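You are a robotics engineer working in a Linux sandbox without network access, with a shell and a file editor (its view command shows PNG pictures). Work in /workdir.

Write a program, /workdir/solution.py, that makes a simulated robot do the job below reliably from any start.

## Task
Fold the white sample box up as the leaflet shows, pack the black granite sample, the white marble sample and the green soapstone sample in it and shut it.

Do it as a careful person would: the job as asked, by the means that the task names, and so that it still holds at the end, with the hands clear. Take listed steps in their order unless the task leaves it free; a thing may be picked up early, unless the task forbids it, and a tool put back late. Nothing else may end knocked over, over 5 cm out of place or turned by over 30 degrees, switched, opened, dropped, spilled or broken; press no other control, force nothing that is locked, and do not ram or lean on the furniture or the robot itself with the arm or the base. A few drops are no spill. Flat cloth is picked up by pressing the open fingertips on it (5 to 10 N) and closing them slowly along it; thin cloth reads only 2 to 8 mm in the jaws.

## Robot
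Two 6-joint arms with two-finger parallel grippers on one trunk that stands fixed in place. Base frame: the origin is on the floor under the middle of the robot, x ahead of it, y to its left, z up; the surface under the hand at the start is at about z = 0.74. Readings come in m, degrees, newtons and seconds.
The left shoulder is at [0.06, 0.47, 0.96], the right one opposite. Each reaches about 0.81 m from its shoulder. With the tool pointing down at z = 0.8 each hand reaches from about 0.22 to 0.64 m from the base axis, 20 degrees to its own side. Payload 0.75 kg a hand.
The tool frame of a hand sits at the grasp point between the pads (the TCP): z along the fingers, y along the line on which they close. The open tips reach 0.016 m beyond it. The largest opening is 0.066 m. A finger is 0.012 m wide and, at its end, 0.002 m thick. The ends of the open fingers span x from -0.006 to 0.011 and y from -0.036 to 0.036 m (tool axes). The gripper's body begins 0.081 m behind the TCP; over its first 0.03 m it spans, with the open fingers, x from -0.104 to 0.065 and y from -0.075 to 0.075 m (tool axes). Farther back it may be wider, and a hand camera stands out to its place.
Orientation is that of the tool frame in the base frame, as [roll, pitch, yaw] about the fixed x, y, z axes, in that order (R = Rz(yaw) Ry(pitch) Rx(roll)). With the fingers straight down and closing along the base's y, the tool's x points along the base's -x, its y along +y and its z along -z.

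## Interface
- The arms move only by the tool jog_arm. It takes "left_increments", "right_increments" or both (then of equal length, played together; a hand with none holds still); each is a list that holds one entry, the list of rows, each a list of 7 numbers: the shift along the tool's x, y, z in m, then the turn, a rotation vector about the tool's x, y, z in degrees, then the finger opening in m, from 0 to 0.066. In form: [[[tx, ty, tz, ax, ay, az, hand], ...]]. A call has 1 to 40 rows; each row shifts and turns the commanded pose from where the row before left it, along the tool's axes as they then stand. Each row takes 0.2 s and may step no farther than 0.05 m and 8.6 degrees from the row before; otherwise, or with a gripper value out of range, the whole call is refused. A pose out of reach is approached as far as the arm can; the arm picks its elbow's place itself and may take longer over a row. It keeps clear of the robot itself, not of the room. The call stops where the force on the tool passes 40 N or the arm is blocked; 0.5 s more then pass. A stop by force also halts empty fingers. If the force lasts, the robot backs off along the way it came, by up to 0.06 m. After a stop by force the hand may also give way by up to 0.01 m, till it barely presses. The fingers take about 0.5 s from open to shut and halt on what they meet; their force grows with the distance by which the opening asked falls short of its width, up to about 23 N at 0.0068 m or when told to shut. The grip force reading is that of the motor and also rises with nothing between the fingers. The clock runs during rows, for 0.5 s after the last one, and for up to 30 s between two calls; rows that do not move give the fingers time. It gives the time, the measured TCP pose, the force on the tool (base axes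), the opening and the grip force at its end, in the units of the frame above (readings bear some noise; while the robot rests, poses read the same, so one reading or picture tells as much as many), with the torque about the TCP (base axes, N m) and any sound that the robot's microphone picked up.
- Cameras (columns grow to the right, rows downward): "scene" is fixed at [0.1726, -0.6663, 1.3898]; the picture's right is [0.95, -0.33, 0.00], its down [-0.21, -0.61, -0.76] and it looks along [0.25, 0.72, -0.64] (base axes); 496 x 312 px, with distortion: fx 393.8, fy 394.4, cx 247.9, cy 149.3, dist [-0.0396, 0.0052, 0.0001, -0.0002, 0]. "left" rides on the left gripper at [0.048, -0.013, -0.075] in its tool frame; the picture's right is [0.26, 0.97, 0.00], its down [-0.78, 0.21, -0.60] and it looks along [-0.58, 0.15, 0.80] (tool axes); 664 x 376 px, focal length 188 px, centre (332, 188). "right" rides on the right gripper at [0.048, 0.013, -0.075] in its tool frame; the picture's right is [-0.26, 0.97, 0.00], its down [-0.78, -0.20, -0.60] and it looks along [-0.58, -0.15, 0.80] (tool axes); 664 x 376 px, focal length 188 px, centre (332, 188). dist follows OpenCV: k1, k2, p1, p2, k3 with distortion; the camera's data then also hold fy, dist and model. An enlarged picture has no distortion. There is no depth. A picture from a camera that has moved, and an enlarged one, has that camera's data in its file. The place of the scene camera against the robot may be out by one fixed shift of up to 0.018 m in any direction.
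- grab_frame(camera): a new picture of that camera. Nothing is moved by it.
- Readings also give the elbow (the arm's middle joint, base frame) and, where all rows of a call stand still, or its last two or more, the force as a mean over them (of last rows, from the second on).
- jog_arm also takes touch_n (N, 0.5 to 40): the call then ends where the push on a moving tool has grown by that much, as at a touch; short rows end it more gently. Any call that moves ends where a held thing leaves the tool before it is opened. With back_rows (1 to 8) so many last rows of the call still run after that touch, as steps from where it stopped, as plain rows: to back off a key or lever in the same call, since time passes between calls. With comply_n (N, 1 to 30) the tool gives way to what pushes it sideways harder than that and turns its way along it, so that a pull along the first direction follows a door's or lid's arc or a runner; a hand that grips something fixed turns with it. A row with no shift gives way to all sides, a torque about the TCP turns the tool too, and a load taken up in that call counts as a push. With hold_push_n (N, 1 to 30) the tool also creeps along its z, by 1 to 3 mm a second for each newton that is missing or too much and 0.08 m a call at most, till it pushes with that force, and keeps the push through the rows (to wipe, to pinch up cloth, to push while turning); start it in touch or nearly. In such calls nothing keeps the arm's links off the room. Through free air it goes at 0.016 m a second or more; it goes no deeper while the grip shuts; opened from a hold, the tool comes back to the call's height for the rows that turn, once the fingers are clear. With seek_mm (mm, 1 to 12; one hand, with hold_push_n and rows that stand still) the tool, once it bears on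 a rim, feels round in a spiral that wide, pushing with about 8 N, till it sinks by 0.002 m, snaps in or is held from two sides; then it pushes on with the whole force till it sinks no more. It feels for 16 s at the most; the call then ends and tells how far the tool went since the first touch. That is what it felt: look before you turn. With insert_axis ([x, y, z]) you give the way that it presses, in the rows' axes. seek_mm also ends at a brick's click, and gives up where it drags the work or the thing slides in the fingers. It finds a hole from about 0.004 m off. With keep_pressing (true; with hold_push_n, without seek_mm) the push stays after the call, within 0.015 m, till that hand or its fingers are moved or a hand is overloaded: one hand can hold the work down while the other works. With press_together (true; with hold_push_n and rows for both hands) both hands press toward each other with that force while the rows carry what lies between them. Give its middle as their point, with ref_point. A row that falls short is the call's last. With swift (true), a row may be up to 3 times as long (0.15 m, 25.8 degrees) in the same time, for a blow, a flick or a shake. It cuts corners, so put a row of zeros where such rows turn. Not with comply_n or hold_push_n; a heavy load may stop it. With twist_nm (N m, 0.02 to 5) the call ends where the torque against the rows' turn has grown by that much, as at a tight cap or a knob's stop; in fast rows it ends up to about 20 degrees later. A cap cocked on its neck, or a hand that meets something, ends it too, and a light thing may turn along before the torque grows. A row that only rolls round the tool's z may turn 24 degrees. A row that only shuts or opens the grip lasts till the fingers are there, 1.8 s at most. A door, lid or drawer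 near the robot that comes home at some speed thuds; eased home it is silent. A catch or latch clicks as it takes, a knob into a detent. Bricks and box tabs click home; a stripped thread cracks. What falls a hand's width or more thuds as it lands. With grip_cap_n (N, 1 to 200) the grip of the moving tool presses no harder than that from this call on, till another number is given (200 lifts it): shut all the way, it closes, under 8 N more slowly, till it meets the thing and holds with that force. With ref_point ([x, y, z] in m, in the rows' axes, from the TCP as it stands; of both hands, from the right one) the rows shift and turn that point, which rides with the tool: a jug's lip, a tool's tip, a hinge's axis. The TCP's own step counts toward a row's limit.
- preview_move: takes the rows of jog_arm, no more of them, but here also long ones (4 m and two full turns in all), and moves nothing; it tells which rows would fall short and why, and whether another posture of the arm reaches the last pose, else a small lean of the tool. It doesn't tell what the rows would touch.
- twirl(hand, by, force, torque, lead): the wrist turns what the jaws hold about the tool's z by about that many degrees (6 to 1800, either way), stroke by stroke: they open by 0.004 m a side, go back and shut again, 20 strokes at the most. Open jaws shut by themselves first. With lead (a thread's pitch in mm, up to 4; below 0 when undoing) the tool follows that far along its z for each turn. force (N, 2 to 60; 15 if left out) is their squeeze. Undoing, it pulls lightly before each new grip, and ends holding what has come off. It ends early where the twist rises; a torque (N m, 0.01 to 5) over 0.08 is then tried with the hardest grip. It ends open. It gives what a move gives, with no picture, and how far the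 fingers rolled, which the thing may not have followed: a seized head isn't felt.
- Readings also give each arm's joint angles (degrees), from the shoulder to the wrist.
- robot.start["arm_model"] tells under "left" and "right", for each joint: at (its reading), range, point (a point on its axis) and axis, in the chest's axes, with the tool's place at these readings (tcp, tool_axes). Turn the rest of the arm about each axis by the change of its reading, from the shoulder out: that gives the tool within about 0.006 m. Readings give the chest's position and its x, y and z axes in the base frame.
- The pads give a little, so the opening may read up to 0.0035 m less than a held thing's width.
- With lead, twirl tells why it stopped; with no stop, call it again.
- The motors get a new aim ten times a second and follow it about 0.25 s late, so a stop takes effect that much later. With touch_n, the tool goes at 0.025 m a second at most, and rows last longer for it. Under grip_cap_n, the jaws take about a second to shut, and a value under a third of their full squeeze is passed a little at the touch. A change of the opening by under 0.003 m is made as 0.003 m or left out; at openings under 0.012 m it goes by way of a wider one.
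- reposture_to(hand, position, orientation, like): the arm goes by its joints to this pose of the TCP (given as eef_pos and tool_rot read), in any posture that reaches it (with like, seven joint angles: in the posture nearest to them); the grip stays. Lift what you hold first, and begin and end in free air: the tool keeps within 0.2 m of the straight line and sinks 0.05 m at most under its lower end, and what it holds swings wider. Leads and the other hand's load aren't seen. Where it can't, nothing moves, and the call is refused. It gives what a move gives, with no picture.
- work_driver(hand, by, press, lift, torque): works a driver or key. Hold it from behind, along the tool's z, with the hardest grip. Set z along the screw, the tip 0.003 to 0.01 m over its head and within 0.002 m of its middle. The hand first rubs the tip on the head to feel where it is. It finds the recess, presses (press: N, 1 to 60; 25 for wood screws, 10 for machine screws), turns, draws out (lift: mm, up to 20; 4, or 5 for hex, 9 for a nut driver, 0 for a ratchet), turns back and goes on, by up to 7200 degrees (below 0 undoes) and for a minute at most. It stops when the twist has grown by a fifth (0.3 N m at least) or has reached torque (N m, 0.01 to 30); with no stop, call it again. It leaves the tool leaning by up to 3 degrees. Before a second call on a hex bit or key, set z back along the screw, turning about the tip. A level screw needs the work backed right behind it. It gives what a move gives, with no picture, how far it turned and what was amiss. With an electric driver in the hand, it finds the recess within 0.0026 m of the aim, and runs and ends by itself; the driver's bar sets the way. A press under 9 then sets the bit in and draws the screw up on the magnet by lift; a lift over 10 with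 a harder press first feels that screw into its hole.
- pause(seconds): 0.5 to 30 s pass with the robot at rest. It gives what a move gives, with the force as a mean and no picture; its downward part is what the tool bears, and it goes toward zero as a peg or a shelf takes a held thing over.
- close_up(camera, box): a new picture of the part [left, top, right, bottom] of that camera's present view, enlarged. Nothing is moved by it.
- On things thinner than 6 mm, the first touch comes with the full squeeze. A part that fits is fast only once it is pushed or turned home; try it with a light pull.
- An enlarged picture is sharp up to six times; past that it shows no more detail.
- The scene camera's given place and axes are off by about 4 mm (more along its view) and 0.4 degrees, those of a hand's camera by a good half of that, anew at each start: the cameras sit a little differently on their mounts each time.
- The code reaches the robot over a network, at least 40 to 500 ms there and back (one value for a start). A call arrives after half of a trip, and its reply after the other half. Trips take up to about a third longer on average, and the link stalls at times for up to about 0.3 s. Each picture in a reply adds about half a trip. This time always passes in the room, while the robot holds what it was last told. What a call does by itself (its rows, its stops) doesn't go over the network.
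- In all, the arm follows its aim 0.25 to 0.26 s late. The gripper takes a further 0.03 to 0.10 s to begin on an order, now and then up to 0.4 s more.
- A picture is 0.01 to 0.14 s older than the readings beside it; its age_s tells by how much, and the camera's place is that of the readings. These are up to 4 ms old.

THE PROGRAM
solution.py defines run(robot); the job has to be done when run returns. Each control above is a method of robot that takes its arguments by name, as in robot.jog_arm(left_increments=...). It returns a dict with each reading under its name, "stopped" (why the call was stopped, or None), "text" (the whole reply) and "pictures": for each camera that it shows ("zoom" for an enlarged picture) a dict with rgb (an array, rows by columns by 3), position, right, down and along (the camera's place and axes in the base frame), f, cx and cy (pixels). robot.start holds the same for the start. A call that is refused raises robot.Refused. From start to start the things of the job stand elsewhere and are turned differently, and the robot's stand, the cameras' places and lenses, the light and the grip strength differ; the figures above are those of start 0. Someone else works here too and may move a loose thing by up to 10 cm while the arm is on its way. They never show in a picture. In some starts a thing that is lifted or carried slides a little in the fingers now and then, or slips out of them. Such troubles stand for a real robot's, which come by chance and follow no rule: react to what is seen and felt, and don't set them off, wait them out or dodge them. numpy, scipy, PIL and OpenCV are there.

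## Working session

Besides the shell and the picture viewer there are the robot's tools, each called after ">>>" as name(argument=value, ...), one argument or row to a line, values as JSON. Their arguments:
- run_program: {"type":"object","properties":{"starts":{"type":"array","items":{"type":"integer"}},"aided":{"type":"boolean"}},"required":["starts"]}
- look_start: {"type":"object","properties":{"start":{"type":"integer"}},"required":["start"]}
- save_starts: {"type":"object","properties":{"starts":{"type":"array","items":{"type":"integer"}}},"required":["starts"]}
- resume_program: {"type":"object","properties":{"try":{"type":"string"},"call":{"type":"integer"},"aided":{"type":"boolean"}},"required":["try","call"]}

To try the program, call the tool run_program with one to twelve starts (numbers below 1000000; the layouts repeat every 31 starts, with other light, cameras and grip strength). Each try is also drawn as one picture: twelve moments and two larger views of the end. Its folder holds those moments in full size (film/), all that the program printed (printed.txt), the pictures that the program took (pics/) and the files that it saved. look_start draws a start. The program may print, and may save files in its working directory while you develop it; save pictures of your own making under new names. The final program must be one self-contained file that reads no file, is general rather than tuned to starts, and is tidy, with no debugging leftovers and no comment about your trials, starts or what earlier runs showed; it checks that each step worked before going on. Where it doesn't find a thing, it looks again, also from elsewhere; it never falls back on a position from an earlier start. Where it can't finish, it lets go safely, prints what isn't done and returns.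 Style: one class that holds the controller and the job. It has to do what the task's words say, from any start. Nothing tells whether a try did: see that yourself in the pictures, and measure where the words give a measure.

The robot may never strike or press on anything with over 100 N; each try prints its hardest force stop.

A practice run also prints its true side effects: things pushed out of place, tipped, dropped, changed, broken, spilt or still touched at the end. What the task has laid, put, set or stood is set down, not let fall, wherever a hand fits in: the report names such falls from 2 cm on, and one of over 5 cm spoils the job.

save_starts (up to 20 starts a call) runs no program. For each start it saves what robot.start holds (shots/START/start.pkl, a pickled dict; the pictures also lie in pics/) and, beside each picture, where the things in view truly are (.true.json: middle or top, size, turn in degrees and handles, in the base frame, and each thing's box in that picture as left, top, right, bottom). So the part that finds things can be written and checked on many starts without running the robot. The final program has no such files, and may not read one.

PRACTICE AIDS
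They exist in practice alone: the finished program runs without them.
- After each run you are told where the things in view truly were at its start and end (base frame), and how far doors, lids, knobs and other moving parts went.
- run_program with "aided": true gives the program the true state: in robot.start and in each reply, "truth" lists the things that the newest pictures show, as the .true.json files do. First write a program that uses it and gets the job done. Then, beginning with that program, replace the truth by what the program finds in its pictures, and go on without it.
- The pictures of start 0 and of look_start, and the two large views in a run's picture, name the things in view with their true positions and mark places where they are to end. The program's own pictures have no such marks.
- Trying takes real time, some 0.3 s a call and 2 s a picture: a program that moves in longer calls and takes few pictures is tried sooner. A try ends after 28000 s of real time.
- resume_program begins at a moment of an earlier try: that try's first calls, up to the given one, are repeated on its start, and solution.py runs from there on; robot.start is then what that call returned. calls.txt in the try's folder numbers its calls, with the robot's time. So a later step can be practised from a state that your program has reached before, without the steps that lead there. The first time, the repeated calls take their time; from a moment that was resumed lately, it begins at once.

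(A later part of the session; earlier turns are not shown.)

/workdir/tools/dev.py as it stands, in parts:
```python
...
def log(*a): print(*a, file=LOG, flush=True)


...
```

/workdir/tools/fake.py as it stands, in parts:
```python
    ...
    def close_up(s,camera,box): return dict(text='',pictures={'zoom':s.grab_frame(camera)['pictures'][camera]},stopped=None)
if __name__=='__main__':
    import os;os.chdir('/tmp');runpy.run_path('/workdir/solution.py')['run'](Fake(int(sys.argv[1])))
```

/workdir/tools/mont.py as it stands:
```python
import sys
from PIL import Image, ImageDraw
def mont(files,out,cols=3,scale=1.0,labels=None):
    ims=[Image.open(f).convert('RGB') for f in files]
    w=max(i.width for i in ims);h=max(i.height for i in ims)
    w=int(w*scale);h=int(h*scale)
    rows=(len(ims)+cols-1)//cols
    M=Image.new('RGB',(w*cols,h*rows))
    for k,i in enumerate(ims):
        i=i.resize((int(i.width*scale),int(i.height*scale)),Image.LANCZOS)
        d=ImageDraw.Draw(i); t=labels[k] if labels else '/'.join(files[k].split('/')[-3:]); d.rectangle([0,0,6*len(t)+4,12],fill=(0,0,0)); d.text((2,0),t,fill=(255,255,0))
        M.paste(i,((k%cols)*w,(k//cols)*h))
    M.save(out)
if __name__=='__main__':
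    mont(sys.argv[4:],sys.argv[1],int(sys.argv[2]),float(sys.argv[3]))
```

View /tmp/m.png

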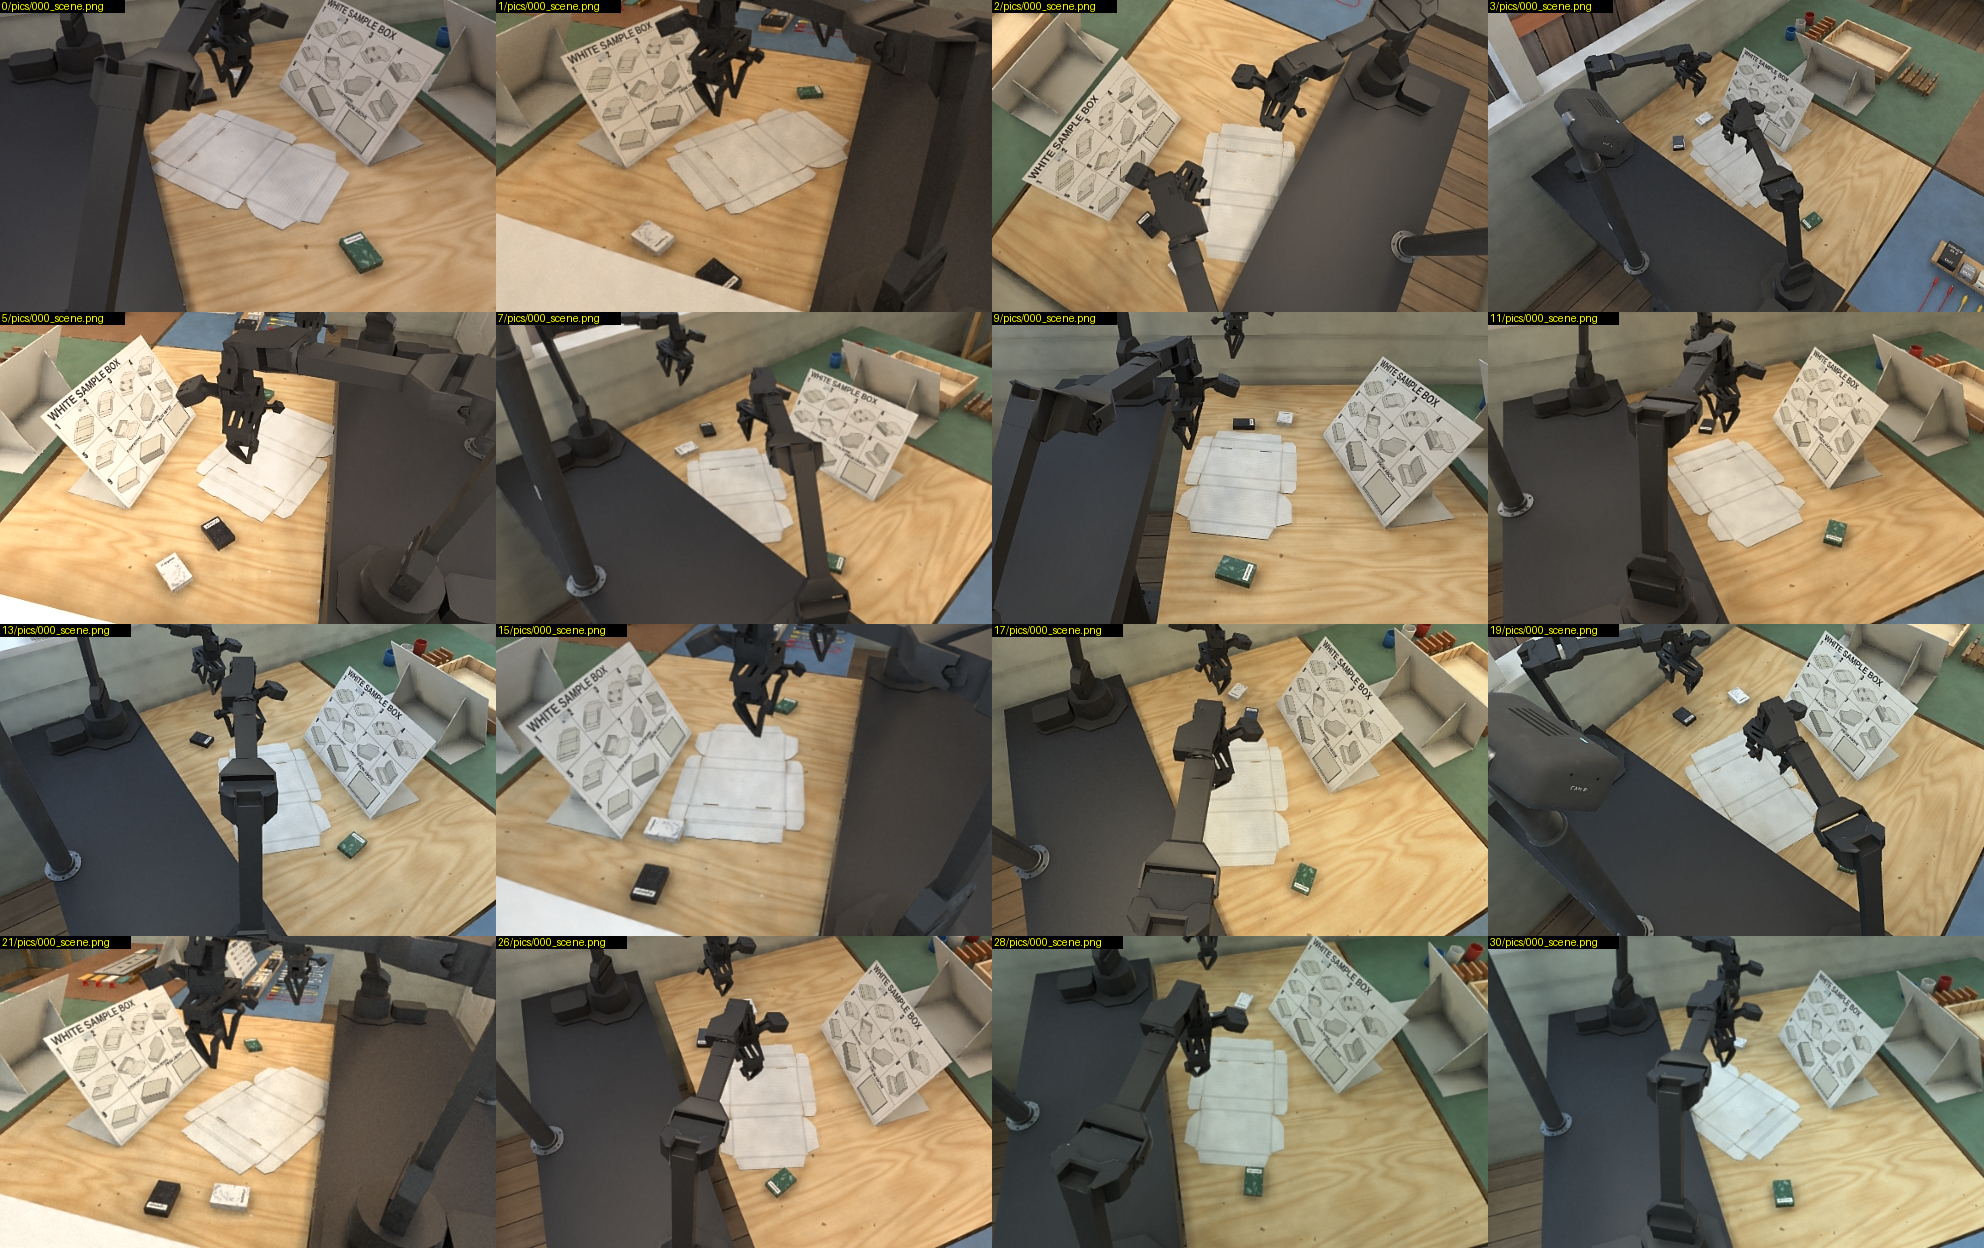

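```bash
cd /workdir && python3 tools/mont.py /tmp/m.png 4 0.7 $(for i in 0 3 15 26 30 21; do echo shots/$i/pics/000_left.png shots/$i/pics/000_right.png; done) && python3 -c "
import pickle,glob
for d in sorted(glob.glob('runs/0[234]*')):
    try:
        L=pickle.load(open(d+'/log.pkl','rb')); print(d,len(L['views']), sum(v['view']['camera']=='scene' for v in L['views']),end=' | ')
    except Exception as e: print(d,'-',end=' | ')
"
```

```text
runs/020_start26 3 0 | runs/021_start26 1 0 | runs/022_start26 7 0 | runs/023_start26 6 0 | runs/024_start26 10 0 | runs/025_start26 17 0 | runs/026_start26 11 0 | runs/027_start26 11 0 | runs/028_start13 13 0 | runs/028_start15 13 0 | runs/028_start29 13 0 | runs/029_start26 47 0 | runs/030_start26 31 0 | runs/031_start26 8 0 | runs/032_start26 17 0 | runs/033_start26 11 0 | runs/034_start26 6 0 | runs/035_start26 5 0 | runs/036_start0 36 0 | runs/036_start15 43 0 | runs/036_start26 33 0 | runs/036_start3 23 0 | runs/037_start0 5 0 | runs/038_start0 2 0 | runs/039_start0 18 0 | runs/040_start0 11 0 | runs/041_start0 17 2 | runs/042_start0 13 2 | runs/043_start0 20 3 | runs/044_start0 4 1 | runs/045_start0 14 3 | runs/046_start0 4 1 | runs/047_start0 4 1 | 
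```

View /tmp/m.png

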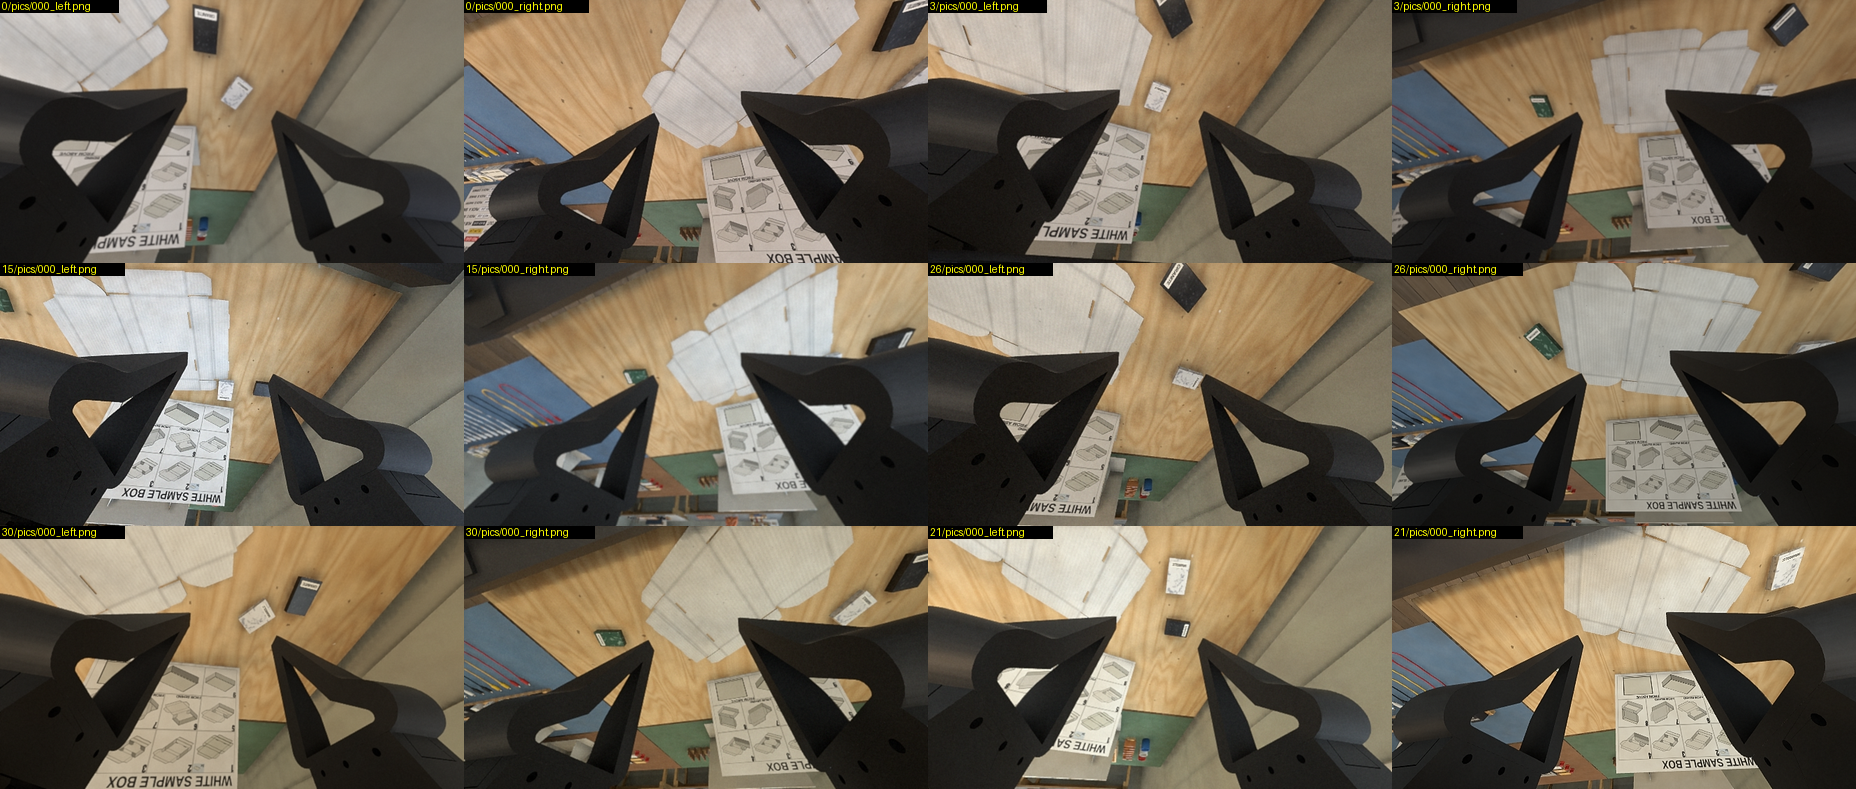

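```bash
cd /workdir && cat > tools/views.py <<'E'
"""views.py RUN_START idx... -> /tmp/m.png"""
import pickle,sys,glob,numpy as np,cv2
def load(r):
    a,_,b=r.partition('_'); return pickle.load(open(glob.glob(f'/workdir/runs/{int(a):03d}_start{b or "*"}')[0]+'/log.pkl','rb'))
def sheet(ims,labels,cols=4,scale=.7,out='/tmp/m.png'):
    w,h=int(664*scale),int(376*scale); M=np.zeros((h*((len(ims)+cols-1)//cols),w*cols,3),'u1')
    for k,(i,l) in enumerate(zip(ims,labels)):
        s=min(w/i.shape[1],h/i.shape[0]); i=cv2.resize(i,None,fx=s,fy=s,interpolation=cv2.INTER_AREA if s<1 else cv2.INTER_CUBIC)[:h,:w].copy()
        cv2.putText(i,l,(3,h-6),0,.42,(255,255,0),1,cv2.LINE_AA); M[k//cols*h:k//cols*h+i.shape[0],k%cols*w:k%cols*w+i.shape[1]]=i
    cv2.imwrite(out,M[...,::-1])
if __name__=='__main__':
    ims,ls=[],[]
    for a in sys.argv[1:]:
        r,_,idx=a.partition(':'); V=load(r)['views']
        for k in eval(f'np.r_[{idx}]'): ims.append(V[k]['view']['rgb']); ls.append(f"{r}:{k} n{V[k]['n']}")
    sheet(ims,ls)
E
python3 tools/views.py 36_0:5,7,13,15,17,19,25,27,29,31 39:0,1,3,5,7,11 45:1,3,5,8
```

```text
(no output)
```

View /tmp/m.png

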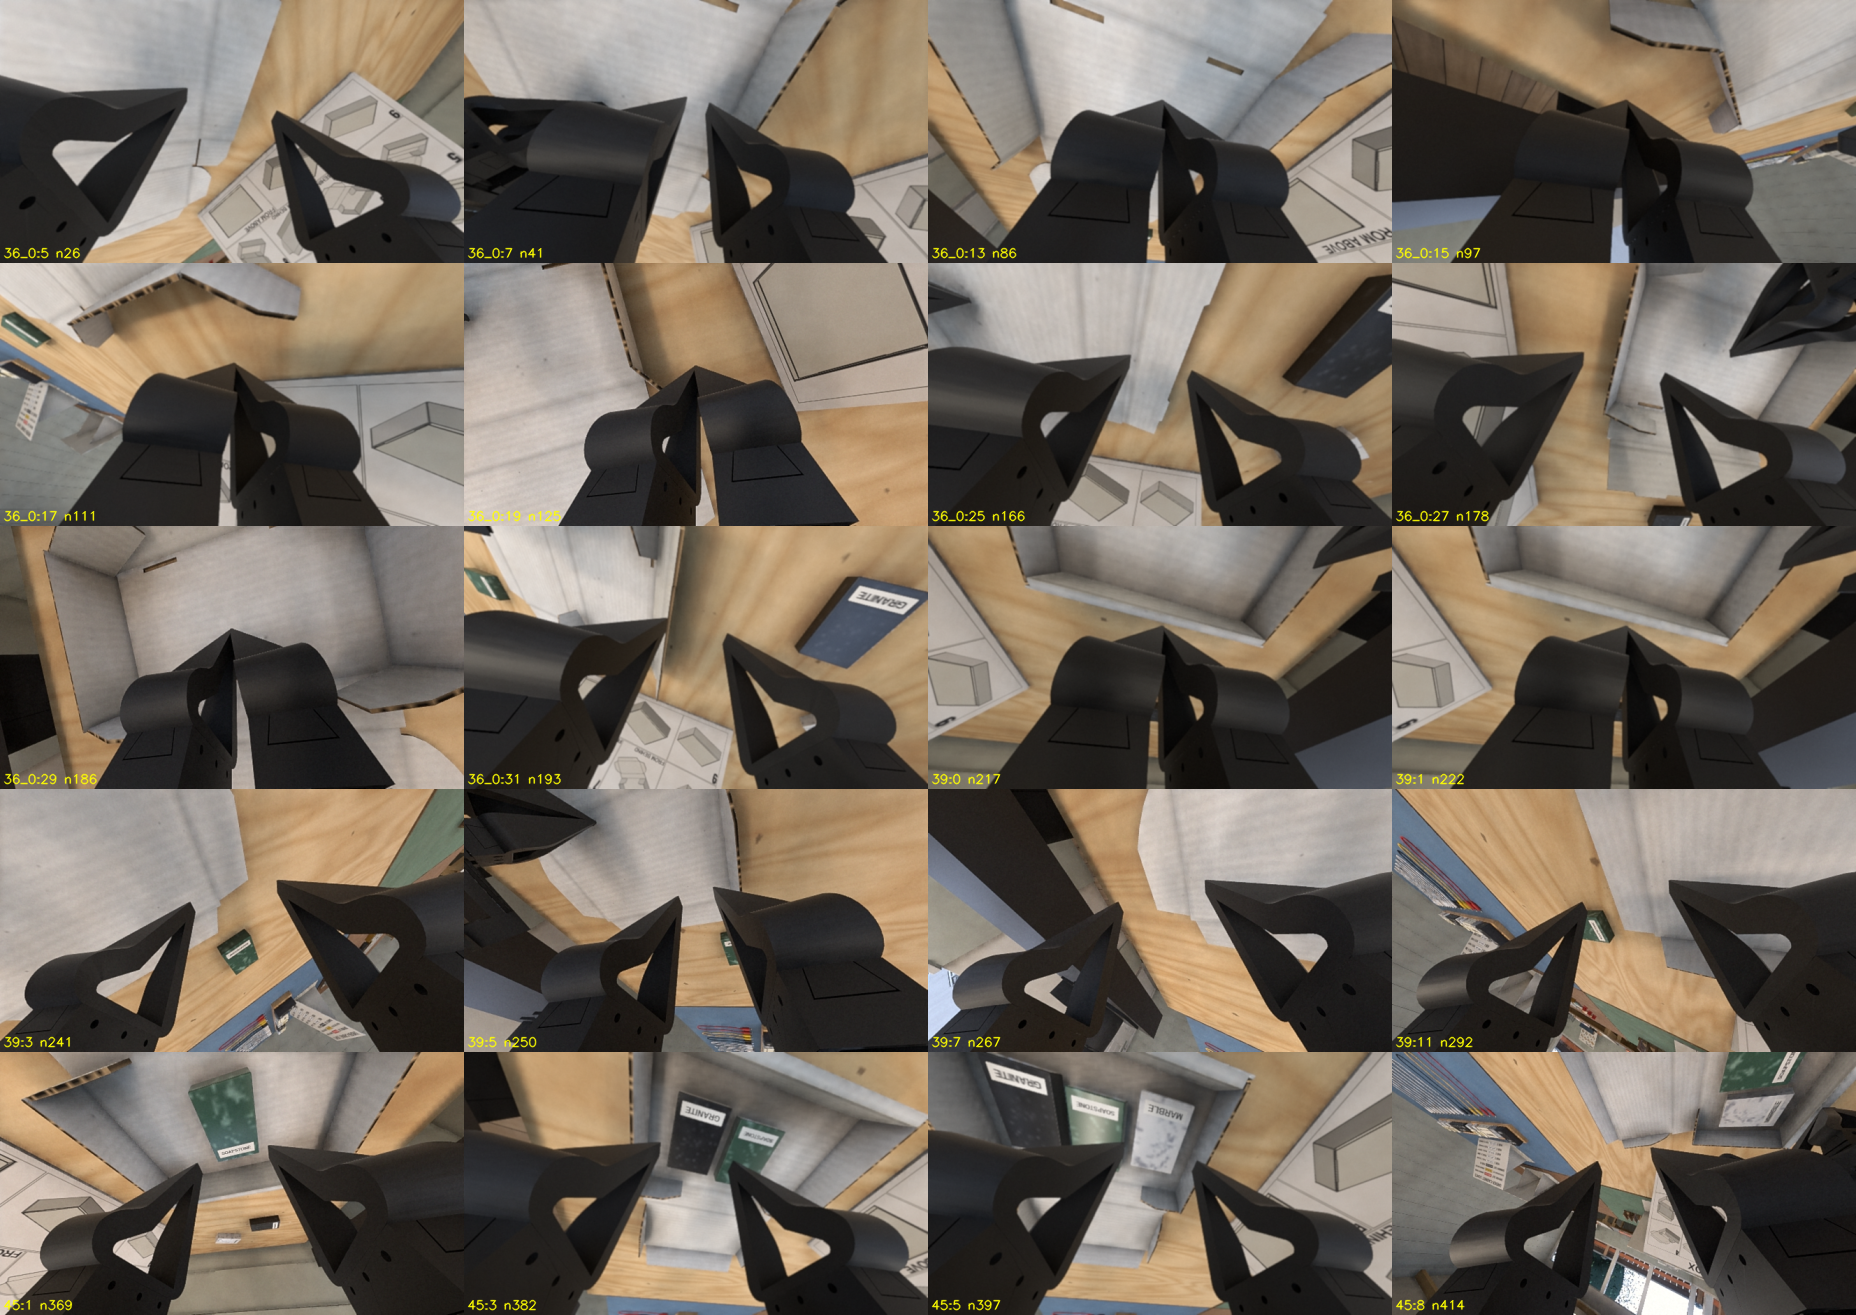

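```bash
cd /workdir && cat > /tmp/st.py <<'E'
import json,pickle,numpy as np,cv2,sys
sys.path.insert(0,'tools')
rows=[]
for i in range(31):
    T={}
    for c in ['scene','left','right']:
        for t in json.load(open(f'shots/{i}/pics/000_{c}.true.json'))['things']: T[t['name']]=t
    L=T.get('leaflet'); b=T['white sample box']
    S=pickle.load(open(f'shots/{i}/start.pkl','rb'))
    print(i,L and (L['centre'],L['size'],L['yaw']),b['foot_top_z'][0],np.round(S['pictures']['scene']['position'],2),[n for n in T if not n.startswith('white sample box') and 'sample' not in n and n!='leaflet'],np.round(S['left_eef_pos'],2),np.round(S['right_eef_pos'],2))
E
python3 /tmp/st.py
```

```text
0 None 0.74 [ 0.17 -0.67  1.39] [] [0.41 0.37 1.02] [ 0.35 -0.03  1.  ]
1 None 0.74 [0.16 0.83 1.4 ] [] [0.39 0.27 1.05] [ 0.28 -0.07  1.05]
2 None 0.74 [0.2  0.24 1.77] [] [0.37 0.2  1.03] [ 0.27 -0.09  1.06]
3 ([0.698, 0.13, 0.873], [0.42, 0.193, 0.265], -97.0) 0.74 [-0.44 -0.66  2.21] [] [0.4  0.31 1.02] [ 0.28 -0.07  1.07]
4 ([0.637, 0.223, 0.873], [0.42, 0.193, 0.265], -82.0) 0.74 [-0.1  -1.05  1.97] [] [0.33 0.44 1.02] [0.28 0.06 0.94]
5 None 0.74 [0.26 0.8  1.46] [] [0.36 0.32 1.02] [ 0.29 -0.01  1.04]
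6 None 0.74 [0.46 0.79 1.45] [] [0.34 0.3  0.98] [ 0.34 -0.08  1.01]
7 None 0.74 [-0.36 -0.68  1.68] [] [0.33 0.34 1.05] [ 0.35 -0.01  0.97]
8 None 0.74 [-0.07 -1.04  1.52] [] [0.37 0.27 1.05] [ 0.35 -0.06  0.99]
9 None 0.74 [ 0.36 -0.66  1.38] [] [0.39 0.35 1.02] [0.29 0.02 0.94]
10 None 0.74 [0.22 0.87 1.34] [] [0.33 0.43 1.06] [0.28 0.04 0.94]
11 None 0.74 [ 0.02 -0.95  1.61] [] [0.43 0.31 0.98] [ 0.33 -0.13  1.03]
12 None 0.74 [0.03 0.5  1.69] [] [0.46 0.35 1.  ] [ 0.35 -0.03  0.96]
13 None 0.74 [-0.1  -0.72  1.75] [] [0.38 0.32 0.99] [ 0.28 -0.04  1.07]
14 None 0.74 [ 0.26 -0.7   1.41] [] [0.38 0.29 0.97] [ 0.29 -0.04  1.07]
15 None 0.74 [0.21 0.77 1.39] [] [0.34 0.25 1.05] [ 0.28 -0.07  1.06]
16 None 0.74 [ 0.16 -0.02  1.82] [] [0.41 0.26 1.02] [ 0.35 -0.06  0.98]
17 None 0.74 [ 0.17 -0.44  1.65] [] [0.43 0.26 0.97] [ 0.28 -0.06  1.03]
18 None 0.74 [-0.01 -0.71  1.84] [] [0.38 0.26 1.01] [ 0.28 -0.07  1.04]
19 None 0.74 [-0.25 -0.35  1.9 ] [] [0.36 0.34 1.03] [ 0.28 -0.04  1.04]
20 None 0.74 [-0.29 -0.9   1.57] [] [0.45 0.39 1.01] [ 0.35 -0.04  1.01]
21 None 0.74 [0.2  0.82 1.34] [] [0.37 0.35 1.07] [ 0.29 -0.    1.05]
22 None 0.74 [ 0.32 -0.77  1.33] [] [0.38 0.24 1.01] [ 0.28 -0.05  1.06]
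23 None 0.74 [-0.44 -1.07  1.84] [] [0.41 0.3  1.02] [ 0.28 -0.07  1.05]
24 None 0.74 [0.21 1.08 1.64] [] [0.39 0.26 1.03] [ 0.29 -0.02  1.06]
25 None 0.74 [-0.09 -0.99  1.52] [] [0.37 0.31 1.01] [ 0.29 -0.02  1.01]
26 None 0.74 [ 0.12 -0.68  1.86] [] [0.38 0.24 1.  ] [ 0.34 -0.09  1.02]
27 None 0.74 [ 0.29 -0.73  1.46] [] [0.35 0.32 1.01] [ 0.29 -0.02  1.05]
28 None 0.74 [ 0.29 -0.5   1.64] [] [0.37 0.32 1.01] [ 0.28 -0.05  1.02]
29 None 0.74 [ 0.16 -0.64  1.38] [] [0.41 0.33 1.04] [ 0.35 -0.05  0.99]
30 None 0.74 [ 0.07 -0.88  1.74] [] [0.38 0.23 0.99] [ 0.28 -0.07  1.03]
```

```bash
cd /workdir && cat > /tmp/st.py <<'E'
import json,pickle,numpy as np,cv2,sys
sys.path.insert(0,'tools')
from views import *
ims=[];ls=[]
pics=[(f'{r}:{k}',load(r)['views'][k]['view']['rgb']) for r,k in (('36_0',13),('36_15',20),('36_26',22),('36_3',16),('45',8),('45',3))]
for i,c in ((15,'left'),(30,'right'),(28,'scene'),(5,'scene')): pics.append((f'{i}{c}',pickle.load(open(f'shots/{i}/start.pkl','rb'))['pictures'][c]['rgb']))
for n,p in pics:
    g=cv2.GaussianBlur(p.astype('f4'),(0,0),.7)+3
    w=np.log(g[...,0]/g[...,2]); v=g.max(2); br=np.percentile(v,90)
    lit=v>.6*br; wood=np.percentile(w[lit],85)
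    m=cv2.applyColorMap(np.clip((w-wood+.9)/1.1*255,0,255).astype('u1'),cv2.COLORMAP_TURBO)[...,::-1]*(v>.3*br)[...,None]
    ims+=[p,m.astype('u1')]; ls+=[n,'wood %.2f br %d'%(wood,br)]
sheet(ims,ls,4,.7)
E
python3 /tmp/st.py
```

```text
(no output)
```

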